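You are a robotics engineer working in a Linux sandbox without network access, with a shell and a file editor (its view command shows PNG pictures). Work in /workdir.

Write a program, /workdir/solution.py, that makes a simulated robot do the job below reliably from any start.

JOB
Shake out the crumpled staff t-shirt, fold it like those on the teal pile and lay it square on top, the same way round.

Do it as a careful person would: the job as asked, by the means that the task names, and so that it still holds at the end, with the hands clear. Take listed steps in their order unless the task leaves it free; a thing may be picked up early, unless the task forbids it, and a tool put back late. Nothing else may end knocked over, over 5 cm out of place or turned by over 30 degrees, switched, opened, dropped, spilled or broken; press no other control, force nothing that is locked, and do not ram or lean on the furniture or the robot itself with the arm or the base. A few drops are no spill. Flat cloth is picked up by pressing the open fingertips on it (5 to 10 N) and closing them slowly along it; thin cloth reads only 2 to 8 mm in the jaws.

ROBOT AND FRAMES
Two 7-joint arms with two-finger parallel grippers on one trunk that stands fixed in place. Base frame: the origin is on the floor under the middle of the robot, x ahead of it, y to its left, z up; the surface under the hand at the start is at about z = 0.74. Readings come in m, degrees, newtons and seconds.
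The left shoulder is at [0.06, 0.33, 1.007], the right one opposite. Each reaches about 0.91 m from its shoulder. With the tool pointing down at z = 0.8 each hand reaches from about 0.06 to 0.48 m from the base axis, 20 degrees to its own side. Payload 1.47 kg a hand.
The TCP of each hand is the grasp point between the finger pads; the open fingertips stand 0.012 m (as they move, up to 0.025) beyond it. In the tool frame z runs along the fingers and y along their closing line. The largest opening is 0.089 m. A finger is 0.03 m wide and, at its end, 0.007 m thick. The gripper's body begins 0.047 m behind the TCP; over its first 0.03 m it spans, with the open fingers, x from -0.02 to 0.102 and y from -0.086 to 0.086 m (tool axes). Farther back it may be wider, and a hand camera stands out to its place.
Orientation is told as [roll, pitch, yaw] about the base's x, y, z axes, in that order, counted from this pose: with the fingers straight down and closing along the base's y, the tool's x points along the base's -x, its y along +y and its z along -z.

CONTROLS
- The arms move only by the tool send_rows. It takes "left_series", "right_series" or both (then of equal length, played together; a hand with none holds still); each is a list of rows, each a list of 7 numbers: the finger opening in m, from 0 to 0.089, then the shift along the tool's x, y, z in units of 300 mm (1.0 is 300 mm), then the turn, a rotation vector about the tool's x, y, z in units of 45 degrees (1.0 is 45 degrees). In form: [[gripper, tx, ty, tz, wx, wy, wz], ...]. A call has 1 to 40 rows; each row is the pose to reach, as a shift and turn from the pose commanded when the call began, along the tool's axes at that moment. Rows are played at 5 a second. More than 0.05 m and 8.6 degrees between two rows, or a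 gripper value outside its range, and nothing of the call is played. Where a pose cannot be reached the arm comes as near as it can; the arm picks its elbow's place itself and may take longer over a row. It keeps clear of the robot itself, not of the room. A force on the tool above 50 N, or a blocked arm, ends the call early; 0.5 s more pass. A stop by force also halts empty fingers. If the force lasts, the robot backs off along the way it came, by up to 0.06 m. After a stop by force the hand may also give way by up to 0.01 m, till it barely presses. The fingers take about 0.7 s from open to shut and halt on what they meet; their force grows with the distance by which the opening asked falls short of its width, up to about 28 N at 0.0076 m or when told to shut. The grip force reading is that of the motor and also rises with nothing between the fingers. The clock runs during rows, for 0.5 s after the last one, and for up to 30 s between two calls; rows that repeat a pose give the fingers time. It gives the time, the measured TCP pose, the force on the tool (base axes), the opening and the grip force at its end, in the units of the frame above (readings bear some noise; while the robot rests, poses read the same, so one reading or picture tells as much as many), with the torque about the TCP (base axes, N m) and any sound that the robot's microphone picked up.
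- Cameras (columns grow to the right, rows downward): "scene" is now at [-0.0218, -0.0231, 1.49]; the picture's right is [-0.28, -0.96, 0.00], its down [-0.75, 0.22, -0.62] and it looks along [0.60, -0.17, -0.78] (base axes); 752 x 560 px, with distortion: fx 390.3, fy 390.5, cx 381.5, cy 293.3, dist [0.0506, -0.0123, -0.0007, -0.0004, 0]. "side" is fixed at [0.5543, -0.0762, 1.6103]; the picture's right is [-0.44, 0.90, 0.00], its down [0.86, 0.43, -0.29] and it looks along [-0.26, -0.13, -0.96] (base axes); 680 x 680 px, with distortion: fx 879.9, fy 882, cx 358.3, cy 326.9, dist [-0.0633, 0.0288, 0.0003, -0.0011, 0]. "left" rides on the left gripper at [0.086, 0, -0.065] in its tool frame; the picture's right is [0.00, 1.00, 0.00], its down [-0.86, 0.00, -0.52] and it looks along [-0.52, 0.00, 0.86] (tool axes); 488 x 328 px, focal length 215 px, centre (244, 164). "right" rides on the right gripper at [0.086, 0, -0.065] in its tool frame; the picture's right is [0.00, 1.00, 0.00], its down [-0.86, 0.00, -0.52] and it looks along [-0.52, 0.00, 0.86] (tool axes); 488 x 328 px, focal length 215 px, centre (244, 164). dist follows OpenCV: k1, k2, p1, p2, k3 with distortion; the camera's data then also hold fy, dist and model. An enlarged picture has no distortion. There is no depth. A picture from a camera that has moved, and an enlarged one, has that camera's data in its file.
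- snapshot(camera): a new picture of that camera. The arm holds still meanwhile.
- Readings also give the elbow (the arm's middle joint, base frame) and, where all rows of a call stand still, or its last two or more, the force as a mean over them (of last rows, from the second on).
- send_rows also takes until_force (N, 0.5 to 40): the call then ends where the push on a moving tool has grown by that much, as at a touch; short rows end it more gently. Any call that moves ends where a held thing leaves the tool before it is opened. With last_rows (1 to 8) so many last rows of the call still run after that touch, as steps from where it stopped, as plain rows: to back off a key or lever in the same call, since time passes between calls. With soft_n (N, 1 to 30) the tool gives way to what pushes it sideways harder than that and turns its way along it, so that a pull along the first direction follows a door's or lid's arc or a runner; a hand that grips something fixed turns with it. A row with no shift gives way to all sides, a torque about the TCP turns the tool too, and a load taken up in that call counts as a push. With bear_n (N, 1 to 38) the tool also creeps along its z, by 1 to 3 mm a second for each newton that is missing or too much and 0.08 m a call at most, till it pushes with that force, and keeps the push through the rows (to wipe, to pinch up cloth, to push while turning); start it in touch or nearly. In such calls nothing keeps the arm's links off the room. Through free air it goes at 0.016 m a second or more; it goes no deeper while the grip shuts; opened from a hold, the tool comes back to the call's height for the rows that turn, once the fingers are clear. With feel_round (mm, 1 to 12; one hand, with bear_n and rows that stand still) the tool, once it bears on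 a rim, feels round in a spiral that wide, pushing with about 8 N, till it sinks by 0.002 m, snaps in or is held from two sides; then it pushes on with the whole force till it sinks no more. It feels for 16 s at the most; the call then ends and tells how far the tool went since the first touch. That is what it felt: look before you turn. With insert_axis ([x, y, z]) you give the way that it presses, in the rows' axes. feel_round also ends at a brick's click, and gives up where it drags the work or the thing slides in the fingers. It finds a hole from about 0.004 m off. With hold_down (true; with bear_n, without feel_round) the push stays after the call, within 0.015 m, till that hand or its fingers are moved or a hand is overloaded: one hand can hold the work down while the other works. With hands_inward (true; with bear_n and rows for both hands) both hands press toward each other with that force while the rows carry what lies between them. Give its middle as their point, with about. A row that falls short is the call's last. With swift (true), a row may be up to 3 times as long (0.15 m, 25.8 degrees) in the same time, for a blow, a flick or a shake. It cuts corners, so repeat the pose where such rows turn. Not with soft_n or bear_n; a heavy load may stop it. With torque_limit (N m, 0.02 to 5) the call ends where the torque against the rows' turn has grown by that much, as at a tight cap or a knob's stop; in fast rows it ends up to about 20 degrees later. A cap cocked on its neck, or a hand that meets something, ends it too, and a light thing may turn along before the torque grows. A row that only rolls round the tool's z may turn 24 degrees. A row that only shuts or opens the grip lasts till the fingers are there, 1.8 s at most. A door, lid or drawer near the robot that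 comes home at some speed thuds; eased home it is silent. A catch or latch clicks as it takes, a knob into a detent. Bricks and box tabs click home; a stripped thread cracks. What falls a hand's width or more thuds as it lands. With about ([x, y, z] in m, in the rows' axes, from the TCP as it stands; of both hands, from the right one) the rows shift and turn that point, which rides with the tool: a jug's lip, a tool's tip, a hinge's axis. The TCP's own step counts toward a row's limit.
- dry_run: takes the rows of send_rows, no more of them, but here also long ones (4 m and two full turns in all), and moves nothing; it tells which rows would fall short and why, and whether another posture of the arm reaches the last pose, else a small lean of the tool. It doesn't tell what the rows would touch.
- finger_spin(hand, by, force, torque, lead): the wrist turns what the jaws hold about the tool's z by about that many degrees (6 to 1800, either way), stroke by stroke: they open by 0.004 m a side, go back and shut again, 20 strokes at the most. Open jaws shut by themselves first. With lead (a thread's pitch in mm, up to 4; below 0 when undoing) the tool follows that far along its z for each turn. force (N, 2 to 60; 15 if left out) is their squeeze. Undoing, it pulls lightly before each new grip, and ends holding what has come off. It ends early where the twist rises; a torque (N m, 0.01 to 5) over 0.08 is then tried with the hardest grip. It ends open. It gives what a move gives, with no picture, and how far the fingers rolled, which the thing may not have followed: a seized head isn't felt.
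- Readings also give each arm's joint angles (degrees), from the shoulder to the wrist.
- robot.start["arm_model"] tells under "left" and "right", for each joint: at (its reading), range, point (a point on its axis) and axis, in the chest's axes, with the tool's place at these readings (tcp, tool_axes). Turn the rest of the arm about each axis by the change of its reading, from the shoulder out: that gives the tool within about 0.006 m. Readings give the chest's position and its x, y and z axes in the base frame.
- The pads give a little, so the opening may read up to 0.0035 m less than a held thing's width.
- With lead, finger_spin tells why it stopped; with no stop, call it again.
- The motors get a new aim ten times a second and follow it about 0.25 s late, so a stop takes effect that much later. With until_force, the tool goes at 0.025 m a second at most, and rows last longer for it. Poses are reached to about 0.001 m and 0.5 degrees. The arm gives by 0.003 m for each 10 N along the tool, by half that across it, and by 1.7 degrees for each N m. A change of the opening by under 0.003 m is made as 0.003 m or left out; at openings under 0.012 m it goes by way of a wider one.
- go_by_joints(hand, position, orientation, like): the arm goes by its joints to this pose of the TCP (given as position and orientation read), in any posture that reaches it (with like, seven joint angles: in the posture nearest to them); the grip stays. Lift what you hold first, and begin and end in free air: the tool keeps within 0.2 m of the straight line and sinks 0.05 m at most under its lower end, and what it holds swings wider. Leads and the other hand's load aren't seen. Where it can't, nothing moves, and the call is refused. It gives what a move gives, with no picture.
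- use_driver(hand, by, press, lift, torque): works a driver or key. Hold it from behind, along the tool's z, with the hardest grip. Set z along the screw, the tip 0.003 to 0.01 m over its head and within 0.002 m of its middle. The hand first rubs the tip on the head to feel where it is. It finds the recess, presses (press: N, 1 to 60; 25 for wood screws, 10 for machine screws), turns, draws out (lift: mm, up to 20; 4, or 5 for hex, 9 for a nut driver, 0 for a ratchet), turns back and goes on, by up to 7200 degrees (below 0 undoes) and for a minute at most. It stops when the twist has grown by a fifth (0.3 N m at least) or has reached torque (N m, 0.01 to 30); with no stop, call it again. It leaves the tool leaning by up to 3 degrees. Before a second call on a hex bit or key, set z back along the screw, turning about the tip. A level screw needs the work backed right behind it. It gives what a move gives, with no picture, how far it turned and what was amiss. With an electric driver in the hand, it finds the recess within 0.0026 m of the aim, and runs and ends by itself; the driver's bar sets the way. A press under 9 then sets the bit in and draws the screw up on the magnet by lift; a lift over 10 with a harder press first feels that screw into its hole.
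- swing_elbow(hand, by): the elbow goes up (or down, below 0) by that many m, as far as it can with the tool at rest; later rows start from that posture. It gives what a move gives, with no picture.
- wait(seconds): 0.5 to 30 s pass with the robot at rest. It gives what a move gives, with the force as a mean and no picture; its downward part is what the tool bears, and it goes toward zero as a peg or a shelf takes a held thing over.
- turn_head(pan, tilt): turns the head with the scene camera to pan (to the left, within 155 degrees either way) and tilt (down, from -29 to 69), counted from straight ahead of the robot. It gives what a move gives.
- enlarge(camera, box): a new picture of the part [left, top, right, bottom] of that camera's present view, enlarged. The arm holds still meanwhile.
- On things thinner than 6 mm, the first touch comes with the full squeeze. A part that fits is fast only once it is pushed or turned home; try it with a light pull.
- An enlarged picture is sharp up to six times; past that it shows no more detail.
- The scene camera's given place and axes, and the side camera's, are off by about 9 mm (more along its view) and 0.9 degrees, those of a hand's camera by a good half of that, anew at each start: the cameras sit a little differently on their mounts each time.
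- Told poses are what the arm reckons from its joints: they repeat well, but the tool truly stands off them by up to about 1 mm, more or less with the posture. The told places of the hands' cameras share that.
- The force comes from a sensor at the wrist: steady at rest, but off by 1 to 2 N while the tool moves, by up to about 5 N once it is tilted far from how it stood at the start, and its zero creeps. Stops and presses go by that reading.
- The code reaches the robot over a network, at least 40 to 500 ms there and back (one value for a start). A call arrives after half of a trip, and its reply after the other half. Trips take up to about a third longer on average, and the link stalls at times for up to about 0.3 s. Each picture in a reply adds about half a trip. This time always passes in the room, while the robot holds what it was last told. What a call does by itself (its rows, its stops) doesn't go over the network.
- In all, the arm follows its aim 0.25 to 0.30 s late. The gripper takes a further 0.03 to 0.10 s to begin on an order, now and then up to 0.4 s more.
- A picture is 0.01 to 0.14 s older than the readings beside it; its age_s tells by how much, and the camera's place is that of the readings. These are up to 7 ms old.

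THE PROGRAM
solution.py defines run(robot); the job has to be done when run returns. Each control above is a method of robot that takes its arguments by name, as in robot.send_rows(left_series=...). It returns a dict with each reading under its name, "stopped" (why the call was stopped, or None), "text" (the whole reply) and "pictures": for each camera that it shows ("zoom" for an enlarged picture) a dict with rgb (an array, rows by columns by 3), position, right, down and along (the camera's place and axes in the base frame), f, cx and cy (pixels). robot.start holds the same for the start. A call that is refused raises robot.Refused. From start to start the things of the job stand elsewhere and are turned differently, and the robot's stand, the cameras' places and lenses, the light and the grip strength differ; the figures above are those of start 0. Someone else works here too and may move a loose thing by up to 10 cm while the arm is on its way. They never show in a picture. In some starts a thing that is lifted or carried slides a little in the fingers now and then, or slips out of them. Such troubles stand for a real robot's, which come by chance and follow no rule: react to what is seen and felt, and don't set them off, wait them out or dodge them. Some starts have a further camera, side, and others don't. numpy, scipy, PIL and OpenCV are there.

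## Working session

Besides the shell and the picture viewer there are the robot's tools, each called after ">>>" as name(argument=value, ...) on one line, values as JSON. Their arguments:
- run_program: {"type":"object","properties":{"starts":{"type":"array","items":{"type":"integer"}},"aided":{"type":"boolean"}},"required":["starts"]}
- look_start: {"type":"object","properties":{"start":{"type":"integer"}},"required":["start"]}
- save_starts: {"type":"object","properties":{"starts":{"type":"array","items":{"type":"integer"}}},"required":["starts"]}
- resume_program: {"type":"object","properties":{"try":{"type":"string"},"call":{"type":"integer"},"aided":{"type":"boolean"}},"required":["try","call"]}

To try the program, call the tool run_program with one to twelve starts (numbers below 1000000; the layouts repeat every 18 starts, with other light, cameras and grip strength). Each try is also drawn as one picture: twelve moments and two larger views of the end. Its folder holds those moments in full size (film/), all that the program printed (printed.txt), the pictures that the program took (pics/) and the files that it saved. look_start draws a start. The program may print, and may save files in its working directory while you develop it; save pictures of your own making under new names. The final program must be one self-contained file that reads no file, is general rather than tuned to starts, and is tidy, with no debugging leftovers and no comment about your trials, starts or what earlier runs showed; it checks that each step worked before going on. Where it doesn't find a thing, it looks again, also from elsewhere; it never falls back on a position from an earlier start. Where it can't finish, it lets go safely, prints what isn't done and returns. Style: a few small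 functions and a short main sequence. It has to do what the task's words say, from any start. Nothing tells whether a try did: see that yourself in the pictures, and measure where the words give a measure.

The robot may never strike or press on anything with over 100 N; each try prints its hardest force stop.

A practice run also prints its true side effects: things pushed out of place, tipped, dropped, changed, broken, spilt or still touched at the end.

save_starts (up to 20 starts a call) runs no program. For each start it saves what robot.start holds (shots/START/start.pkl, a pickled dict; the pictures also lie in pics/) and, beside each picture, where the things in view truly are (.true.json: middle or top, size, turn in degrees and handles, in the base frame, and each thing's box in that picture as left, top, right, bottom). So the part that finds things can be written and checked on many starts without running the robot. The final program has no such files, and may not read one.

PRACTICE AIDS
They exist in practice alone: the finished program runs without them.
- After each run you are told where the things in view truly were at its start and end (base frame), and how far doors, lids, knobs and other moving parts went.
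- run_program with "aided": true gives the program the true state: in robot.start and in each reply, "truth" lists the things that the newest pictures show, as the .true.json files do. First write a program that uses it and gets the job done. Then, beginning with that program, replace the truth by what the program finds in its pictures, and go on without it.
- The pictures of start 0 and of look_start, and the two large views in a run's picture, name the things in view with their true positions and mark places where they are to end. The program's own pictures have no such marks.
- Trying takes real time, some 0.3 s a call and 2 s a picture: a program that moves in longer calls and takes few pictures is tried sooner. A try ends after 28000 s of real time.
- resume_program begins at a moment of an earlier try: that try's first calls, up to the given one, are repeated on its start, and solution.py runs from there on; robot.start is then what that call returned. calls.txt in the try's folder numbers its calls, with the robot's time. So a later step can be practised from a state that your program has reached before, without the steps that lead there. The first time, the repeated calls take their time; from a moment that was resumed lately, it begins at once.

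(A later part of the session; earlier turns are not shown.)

```bash
cd /workdir && cat dev/rig.py dev/steps.py dev/dbg.py dev/e5.py
```

```text
# ---------------------------------------------------------------- moving
class Setback(Exception):
    """A step did not work; the shirt has to be looked at afresh."""


def bearing(hand, point):
    return heading(np.asarray(point)[:2] - SHOULDER[hand][:2])


def lean_for(hand, tip, fingers=(0, 0, -1)):
    """Least outward lean of the fingers with which the arm reaches a fingertip point, and how far it then falls short."""
    leans = Rot.from_rotvec(np.outer(np.radians(np.arange(0, 130, 0.25)), [*unit(bearing(hand, tip) - 90), 0]))
    z = leans.apply(fingers)
    to_shoulder = SHOULDER[hand] - (tip - (WRIST_LENGTH + FINGERTIP) * z)
    along = (to_shoulder * z).sum(1)
    stretch = np.hypot(along, np.linalg.norm(to_shoulder - along[:, None] * z, axis=1) - WRIST_OFFSET)
    limit = max(np.interp(tip[2], [0.8, 1.1], [ARM_LENGTH, ARM_LENGTH - 0.045]), stretch.min() + 0.012)
    best = np.argmax(stretch <= limit)
    return leans[best], stretch[best] - ARM_LENGTH


def tool_pose(hand, state):
    axes = Rot.from_rotvec([state[6], -state[5], 0], degrees=True) * Rot.from_euler("z", state[3], degrees=True) * DOWN
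    axes = lean_for(hand, state[:3], axes.apply([0, 0, 1]))[0] * axes
    return state[:3] - axes.apply([0, 0, FINGERTIP]), axes


class Rig:
    """The robot, steered by a state (fingertip x, y, z, yaw, opening, lean to x, lean to y) for each hand."""

    def __init__(self, robot):
        self.robot, self.reading = robot, robot.start
        self.state = {}
        self.camera_error = np.zeros(6)

    def call(self, name, **arguments):
        reply = getattr(self.robot, name)(**arguments)
        if "left_position" in reply:
            self.reading = reply
        return reply

    def pose(self, hand):
        turn = Rot.from_euler("xyz", self.reading[hand + "_orientation"], degrees=True)
        return np.array(self.reading[hand + "_position"]), turn * DOWN

    def tip(self, hand):
        tcp, axes = self.pose(hand)
        return tcp + axes.apply([0, 0, FINGERTIP])

    def span(self):
        return np.linalg.norm(self.tip("left") - self.tip("right"))

    def play(self, paths, **options):
        """Send absolute poses (tcp, axes, opening); True if a touch that was asked for ended them."""
        for first in range(0, len(next(iter(paths.values()))), 40):
            series, astray = {}, False
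            for hand, path in paths.items():
                origin, axes = self.pose(hand)
                series[hand + "_series"] = [
                    [float(opening), *(axes.inv().apply(tcp - origin) / 0.3).tolist(),
                     *((axes.inv() * turn).as_rotvec() / (np.pi / 4)).tolist()]
                    for tcp, turn, opening in path[first:first + 40]]
            stopped = self.call("send_rows", **series, **options)["stopped"]
            for hand, path in paths.items():
                goal, _, opening = path[first:first + 40][-1]
                if opening == 0 and self.reading[hand + "_opening"] < 0.001:
                    stopped = f"the {hand} hand holds no cloth"
                elif not stopped and "bear_n" not in options and np.linalg.norm(self.pose(hand)[0] - goal) > 0.025:
                    stopped = f"the {hand} hand fell short"
            if stopped:
                for hand in paths:
                    self.state[hand][:3] = self.tip(hand)
                if "until_force" not in options or "as was asked" not in stopped:
                    raise Setback(stopped)
                return True
        return False

    def move(self, ways, step=0.046, hold=0, **options):
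        """Go through waypoints in straight lines, the hands in step. None or a short waypoint keeps a value."""
        paths = {hand: [(*self.pose(hand), self.state[hand][4])] for hand in ways}
        for leg in range(max(map(len, ways.values()))):
            ends = {}
            for hand, way in ways.items():
                goal = list(way[min(leg, len(way) - 1)]) + [None] * 7
                ends[hand] = np.array([old if new is None else new for old, new in zip(self.state[hand], goal)])
            rows = self.rows_between(ends, {hand: path[-1] for hand, path in paths.items()}, step, options.get("swift"))
            for hand in ways:
                paths[hand] += rows[hand]
            self.state.update(ends)
        return self.play({hand: path[1:] + path[-1:] * hold for hand, path in paths.items()}, **options)

    def rows_between(self, ends, firsts, step, swift):
        """Poses from the present states to the ends, spaced evenly within the limits of a row."""
        share = np.linspace(0, 1, 41)
        curves, effort = {}, np.full(40, 1e-6)
        for hand, end in ends.items():
            states = np.linspace(self.state[hand], end, 41)
            poses = [firsts[hand][:2]] + [tool_pose(hand, state) for state in states[1:]]
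            tcps, turns = np.array([p[0] for p in poses]), Rot.concatenate([p[1] for p in poses])
            curves[hand] = interpolate.interp1d(share, np.c_[tcps, states[:, 4]], axis=0), Slerp(share, turns)
            effort = np.max([effort, np.linalg.norm(np.diff(tcps, axis=0), axis=1) / step,
                             (turns[:-1].inv() * turns[1:]).magnitude() / np.radians(23 if swift else 7.8)], 0)
        total = np.r_[0, np.cumsum(effort)]
        at = np.interp(np.linspace(0, total[-1], int(np.ceil(total[-1])) + 1)[1:], total, share)
        return {hand: [(line(t)[:3], turn(t), np.clip(line(t)[3], 0, 0.089)) for t in at]
                for hand, (line, turn) in curves.items()}

    def grip(self, hands, openings, **options):
        for hand in hands:
            self.state[hand][4] = openings[-1]
        self.play({hand: [(*self.pose(hand), opening) for opening in openings] for hand in hands}, **options)
        for hand in hands:
            self.state[hand][:3] = self.tip(hand)

    def home(self):
        for hand, side in SIDE.items():
            self.call("go_by_joints", hand=hand, position=[0.35, 0.45 * side, 1.1], orientation=[0, 0, 180],
                      like=[-22 * side, -33, 0, 125, 0, 90, -22 * side])
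            self.state[hand] = np.array([*self.tip(hand), 180, 0.089, 0, 0])

    def park(self, hands=HANDS):
        self.move({hand: [(None, None, max(self.state[hand][2], 0.88)),
                          (max(self.state[hand][0], 0.35), None, max(self.state[hand][2], 0.92)),
                          (0.22, 0.6 * SIDE[hand], 1.08, 180 + 30 * SIDE[hand], 0.05, 0, 0)] for hand in hands})

    def look(self):
        return corrected(self.call("snapshot", camera="scene")["pictures"]["scene"], self.camera_error)

    def zoom(self, pic, point, half_width):
        u, v = project(pic, point)
        box = [int(u - half_width), int(v - 0.75 * half_width), int(u + half_width), int(v + 0.75 * half_width)]
        return self.call("enlarge", camera="scene", box=box)["pictures"]["zoom"]

# ---------------------------------------------------------------- steps
def calibrate(rig, pic):
    """Find how the head camera sits on its mount by looking at the fingertips."""
    sightings = []
    for x, y in ((0.34, 0.2), (0.58, 0.2)):
        rig.move({hand: [(x, y * side, 0.93, 180 + 25 * side, 0.089)] for hand, side in SIDE.items()})
        for hand in HANDS:
            tcp, axes = rig.pose(hand)
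            zoom = rig.zoom(pic, rig.tip(hand), 60)
            offset, contrast = finger_offset(zoom, tcp, axes.as_matrix(), rig.reading[hand + "_opening"])
            log("cal", offset, contrast)
            if contrast > 0.15:
                sightings.append((zoom, rig.tip(hand), project(zoom, rig.tip(hand)) + offset))
    error, miss = camera_error(sightings)
    log("camera", error, miss, len(sightings))
    if abs(error).max() < 0.06:
        rig.camera_error = error


class Scene:
    """The table's edges and the pile."""

    def __init__(self, rig):
        pic = keep("scene", rig.look())
        self.top = TABLE_Z + 0.039
        found = blobs(tint(top_view(pic, self.top)) > 0.06, 0.01)[:2]
        pile, heap = sorted(found, key=lambda mask: places(mask)[:, 1].mean())
        self.pile, self.size = pile_top(pic, pile, self.top)
        self.near, self.far, self.left = table_edges(pic, places(heap).mean(0))
        self.right = self.pile[1] + self.size[0] / 2 + 0.01
        log("scene", self.pile, self.size, self.near, self.far, self.left)

    def cloth(self, pic, z=TABLE_Z + 0.004):
        view = top_view(pic, z)
        teal = tint(view) > 0.06
        found = blobs(teal & (MAP_Y > self.right + 0.005) & (MAP_Y < self.left + 0.1), 0.005)
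        if not found:
            raise Setback("no shirt in view")
        return found[0], found[0] & ~teal


def pair(x, y, z, span, turn=0.0, yaw=(180, 180), tilt=(0, 0)):
    """Waypoints for both hands, a span apart on a line that is turned from the y axis."""
    return {hand: (*(np.array([x, y]) + SIDE[hand] * span / 2 * unit(turn + 90)), z, yaw[i] + turn, None, tilt[i])
            for i, hand in enumerate(HANDS)}


def together(rig, *pairs, **options):
    return rig.move({hand: [both[hand] for both in pairs] for hand in HANDS}, **options)


def jaw_yaw(hand, point, closing):
    """Yaw whose jaws close along the given heading, or across the lean where the tool has to lean."""
    middle = 180 + bearing(hand, point)
    if lean_for(hand, np.array([*point, TABLE_Z]))[0].magnitude() > 0.03:
        return middle
    return middle + (closing - middle) % 180 - 90


def pinch(rig, spots, width=0.05, z=TABLE_Z + 0.012, force=7):
    """spots: for each hand (point, yaw, tilt)."""
    rig.move({hand: [(*point, z + 0.08, yaw, width, tilt), (None, None, z)] for hand, (point, yaw, tilt) in spots.items()})
    rig.grip(spots, [width] * 4 + [width * 0.66, width * 0.33, 0], bear_n=force)


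def loose_tip(mask):
    disc = cv2.getStructuringElement(cv2.MORPH_ELLIPSE, (41, 41))
    core = cv2.morphologyEx(mask.astype(np.uint8), cv2.MORPH_OPEN, disc) > 0
    return places(mask)[np.argmax(ndimage.distance_transform_edt(~core)[mask])]


def tip_spot(hand, mask, tip, depth=0.022):
    """Where and how to pinch just inside a tip of the cloth."""
    points = places(mask)
    tip = points[np.argmin(np.linalg.norm(points - tip, axis=1))]
    inward = points[np.linalg.norm(points - tip, axis=1) < 0.05].mean(0) - tip
    point = tip + depth * inward / np.linalg.norm(inward)
    return point, jaw_yaw(hand, point, heading(inward) + 90), 0


def draw_out(rig, scene, mask, tip):
    """Hang the shirt from one tip, lay it out as a rope and take its other end."""
    pinch(rig, {"left": tip_spot("left", mask, tip)})
    high = np.array([max(scene.near + 0.15, 0.42), scene.right + 0.17, 1.53])
    while lean_for("left", high)[1] > -0.01:
        high[1] += 0.01
    x, y, z = high
    rig.move({"left": [(None, None, 0.95), (x, y + 0.2, 1.3, 180), high]})
    rig.move({"left": [(x, y + 0.02, z - 0.1), high] * 2}, step=0.12, swift=True, hold=4)
    rig.move({"left": [(x, y + 0.1, z - 0.07), (x, y + 0.68, 0.9)]})
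    mask, _ = scene.cloth(keep("rope", rig.look()))
    points = places(mask)
    pinch(rig, {"right": tip_spot("right", mask, points[np.argmax(np.linalg.norm(points - rig.tip("left")[:2], axis=1))])})


def shake_out(rig, scene):
    """Stretch the shirt between the hands, shake it and lay it down by drawing it away over the table."""
    x, y, z = max(scene.near + 0.18, 0.42), scene.right + 0.43, TABLE_Z + 0.53
    span = min(rig.span() - 0.02, 0.7)
    rig.move({hand: [(None, None, 0.9), pair(x, y, z, span)[hand]] for hand in HANDS})
    together(rig, pair(x, y, z, 0.82), until_force=3.5)
    span = rig.span() - 0.015
    log("span", span)
    together(rig, *[pair(x + dx, y, z + dx / 2, span - 0.02) for dx in (0.06, -0.06) * 3 + (0,)], step=0.14, swift=True)
    end = min(scene.far - 0.15, 0.86)
    together(rig, pair(max(end - 0.55, 0.33), y, z - 0.03, span), pair(end - 0.08, y, TABLE_Z + 0.07, span),
             pair(end, y, TABLE_Z + 0.015, span), step=0.04)
    rig.grip(HANDS, [0.06])
    rig.park()


def spread(rig, scene):
    """Work the shirt flat, front up, collar to the left; gives its mask, its frame and the side toward the robot."""
    u, v = EDGE.T
    for attempt in range(5):
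        mask, printed = scene.cloth(keep("lay", rig.look()))
        points, distance = places(mask), signed_distance(mask)
        if mask.sum() * CELL ** 2 < 0.11:
            draw_out(rig, scene, mask, loose_tip(mask))
            shake_out(rig, scene)
            continue
        frame = fit_shirt(mask)
        gaps = edge_gaps(distance, frame, slice(None))
        collar, side = gaps[(v < 0.07) & (u < 0.12)].mean(), gaps[(v > 0.33) & (u < -0.06)].mean()
        front = (np.linalg.norm(places(printed) - on_table(frame, (0, 0.2)), axis=1) < 0.09).sum()
        log("fit", frame, collar, side, front, mask.sum() * CELL ** 2)
        if collar > 0.009:
            along = points @ unit(50)
            pinch(rig, {"left": tip_spot("left", mask, points[np.argmax(along)]),
                        "right": tip_spot("right", mask, points[np.argmin(along)])})
        elif unit(frame[2])[1] > -0.4:
            draw_out(rig, scene, mask, max(on_table(frame, [(0.37, 0.17), (-0.37, 0.17)]), key=lambda tip: tip[1]))
        elif side < 0.015 and front > 20 and unit(frame[2])[1] < -0.9:
            return mask, frame
        else:
            shoulder = on_table(frame, (-0.185, 0.08))
            pinch(rig, {"left": (shoulder, jaw_yaw("left", shoulder, frame[2] + 90), 0),
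                        "right": tip_spot("right", mask, on_table(frame, (-0.26, 0.7)))})
        shake_out(rig, scene)
    raise Setback("the shirt does not come to lie flat")


def fold_sides(rig, scene, mask, frame, P):
    """Hang the shirt from its near fold line and drape it so that both sides come to lie under the middle."""
    u, v = EDGE.T
    half, distance = scene.size[0] / 2 + 0.004, signed_distance(mask)
    top, bottom = refine(distance, frame, (v < 0.075) & (u < 0.12)), refine(distance, frame, (v > 0.45) & (u < 0))
    ends = on_table(top, (-half, 0.06)), on_table(bottom, (-half, 0.638))
    line = heading(ends[0] - ends[1])
    log("line", top, bottom, *ends)
    pinch(rig, {"left": (ends[0], line + 180, 0), "right": (ends[1], line, 0)}, width=P["w1"])
    span, turn = rig.span() + 0.004, -15
    middle = np.array([max(scene.near + 0.22, 0.39), scene.right + 0.38])

    def at(across, height):
        return pair(*(middle + across * unit(turn)), TABLE_Z + height, span, turn, (270, 90))
    rig.move({hand: [(None, None, TABLE_Z + 0.1), at(0.05, 0.52)[hand]] for hand in HANDS})
    together(rig, *[at(0.05 + dx, 0.52 + dx / 2) for dx in (0.04, -0.04) * 2 + (0,)], step=0.1, swift=True, hold=3)
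    keep("hang", rig.look())
    lead = P["lead"]
    together(rig, at(-0.08, 0.5), step=0.025, hold=3)
    way = [at(0.053 + lead / 2, 0.356), at(half + lead, 0.26)]
    if P["arc"]:
        way += [at(half - 0.255 * np.sin(t), 0.255 * np.cos(t)) for t in np.radians([20, 40, 60, 75])]
    else:
        way += [at(-half + 0.06, 0.06)]
    together(rig, *way, at(-half + 0.015, 0.015), step=0.025)
    rig.grip(HANDS, [0.04])
    rig.park()
    log("strip target", middle, turn + 270, half)


def lay_toward(rig, scene, y, near, z, span, yaw, P):
    """Lay the doubled shirt, hanging from its fold, with the fold at x = near."""
    length = scene.size[1]
    together(rig, pair(near + length + 0.02, y, z + length + 0.04, span, 0, yaw), step=0.035, hold=4)
    keep("hang2", rig.look())
    together(rig, pair(near + 0.07, y, z + 0.06, span, 0, yaw), pair(near + 0.018, y, z + 0.018, span, 0, yaw), step=0.03)
    rig.grip(HANDS, [0.04])
    rig.park()
    log("bundle target", near, y)


def fold_in_half(rig, scene, P):
    mask, _ = scene.cloth(keep("strip", rig.look()), TABLE_Z + 0.008)
    frame, edges = box_of(mask, 255)
    log("strip", frame, edges, edges[1] - edges[0], edges[3] - edges[2])
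    v = edges[2] + scene.size[1] + 0.005
    near, far = on_table(frame, [(edges[0] + P["inset"], v), (edges[1] - P["inset"], v)])
    tilt = np.interp(near[0], [0.33, 0.43], [0, 22])
    yaw, turn = (90, 90), frame[2] - 180
    pinch(rig, {"left": (near, 90 + turn, tilt), "right": (far, 90 + turn, 0)}, width=P["w2"], z=TABLE_Z + 0.022, force=P["f2"])
    span, (x, y) = rig.span(), (near + far) / 2
    together(rig, pair(x, y, TABLE_Z + 0.06, span, turn, yaw, (tilt, 0)), pair(x + 0.03, y, TABLE_Z + 0.25, span, turn - 10, yaw, (tilt, 0)),
             pair(x + 0.08, y, TABLE_Z + 0.39, span, turn / 2, yaw), step=0.035)
    lay_toward(rig, scene, max(y, 0.15), max(scene.near + 0.04, 0.32), TABLE_Z, span, yaw, P)


def carry(rig, scene, P):
    pic = keep("bundle", rig.look())
    mask, _ = scene.cloth(pic, TABLE_Z + 0.015)
    frame, edges = box_of(mask)
    keep("bz", corrected(rig.zoom(pic, [*frame[:2], TABLE_Z], 125), rig.camera_error))
    log("bundle", frame, edges, edges[1] - edges[0], edges[3] - edges[2])
    left, right = on_table(frame, [(edges[0] + P["inset"], edges[3] - P["v3"]), (edges[1] - P["inset"], edges[3] - P["v3"])])
    yaw, turn = (P["yaw3"],) * 2, frame[2] - 180
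    pinch(rig, {"left": (left, yaw[0] + turn, 0), "right": (right, yaw[1] + turn, 0)}, width=P["w2"], z=TABLE_Z + 0.03, force=P["f2"])
    span, (x, y) = rig.span(), (left + right) / 2
    together(rig, pair(x + 0.01, y, TABLE_Z + 0.06, span, turn, yaw), pair(x + 0.2, y, TABLE_Z + 0.33, span, turn, yaw), step=0.035)
    lay_toward(rig, scene, y - 0.1, max(scene.near + 0.05, 0.3), TABLE_Z, span, yaw, P)
    pic = keep("again", rig.look())
    mask, _ = scene.cloth(pic, TABLE_Z + 0.015)
    frame, edges = box_of(mask)
    keep("az", corrected(rig.zoom(pic, [*frame[:2], TABLE_Z], 125), rig.camera_error))
    log("again", frame, edges, edges[1] - edges[0], edges[3] - edges[2])

# ---- development logging
import time, pickle, traceback
LOG=open('log.txt','w')
def log(*a): print(*[np.round(x,3).tolist() if isinstance(x,(np.ndarray,float)) else x for x in a],file=LOG,flush=True)
_call=Rig.call; _T=[time.time(),0]
def _dcall(s,name,**kw):
    r=_call(s,name,**kw); _T[1]+=1; q=s.reading
    log(_T[1],name,q.get('clock'),'r%.0f'%(time.time()-_T[0]),*[f"| {h[0]} {np.round(s.tip(h),3).tolist()} F{q[h+'_force']} o{q[h+'_opening']}" for h in HANDS],(r.get('stopped') or '')[:90]); _T[0]=time.time()
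    for l in r['text'].split('\n'):
        if 'short' in l or 'reach' in l: log('   !!',l,q['left_joint angles'],q['right_joint angles'])
    if r.get('truth'): s.truth=r['truth']
    if name=='snapshot' and r.get('truth'):
        for S in r['truth']:
            if 'staff' in S['name']: log('   TRUE',S['own_corners'],S['neck'],S['lies_open'],S['top_z'])
    return r
Rig.call=_dcall
def keep(tag,pic):
    log('KEEP',tag); d=dict(pic); d['rgb']=cv2.imencode('.png',np.ascontiguousarray(pic['rgb']))[1]; pickle.dump(d,open(f'k{_T[1]:03d}_{tag}.pkl','wb')); return pic
STARTS={(0.4569,0.073):0,(0.3449,0.1854):1,(0.3851,0.0704):2,(0.3614,0.1512):3,(0.3714,0.1234):4,(0.4282,0.1746):5,(0.3982,0.4795):6,(0.3902,0.0342):7,(0.4612,0.0351):8,(0.456,0.0787):9,(0.4315,0.3147):10,(0.3777,0.1041):11,(0.4627,0.0031):12,(0.3735,0.1177):13,(0.4405,0.1426):14,(0.4532,0.0929):15,(0.3973,0.3301):16,(0.4547,0.088):17}
def layout(robot): return min(STARTS.items(),key=lambda kv:np.hypot(*np.subtract(kv[0],robot.start['left_position'][:2])))[1]
def run(robot):
    g=Rig(robot); k=layout(robot); i=[5,4,1,11,6,16,3,2,13,9,8,12].index(k)
    P=dict(lead=(0.02,0.05)[i%2],arc=(i//2)%2,w1=(0.05,0.035,0.05)[i%3],inset=(0.022,0.035)[(i//3)%2],w2=(0.05,0.07,0.06)[i%3],f2=(7,10)[(i//2)%2],v3=(0.02,0.012,0.028)[i%3],yaw3=(90,90,90,180)[i%4])
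    log(P)
    try:
        g.home(); g.call('turn_head',pan=0,tilt=56); calibrate(g,g.look()); g.park()
        sc=Scene(g)
        m,fr=spread(g,sc); fold_sides(g,sc,m,fr,P); fold_in_half(g,sc,P); carry(g,sc,P)
    except Exception as e:
        log(traceback.format_exc()); print('EXC',repr(e)[:150]); keep('exc',g.look())
```

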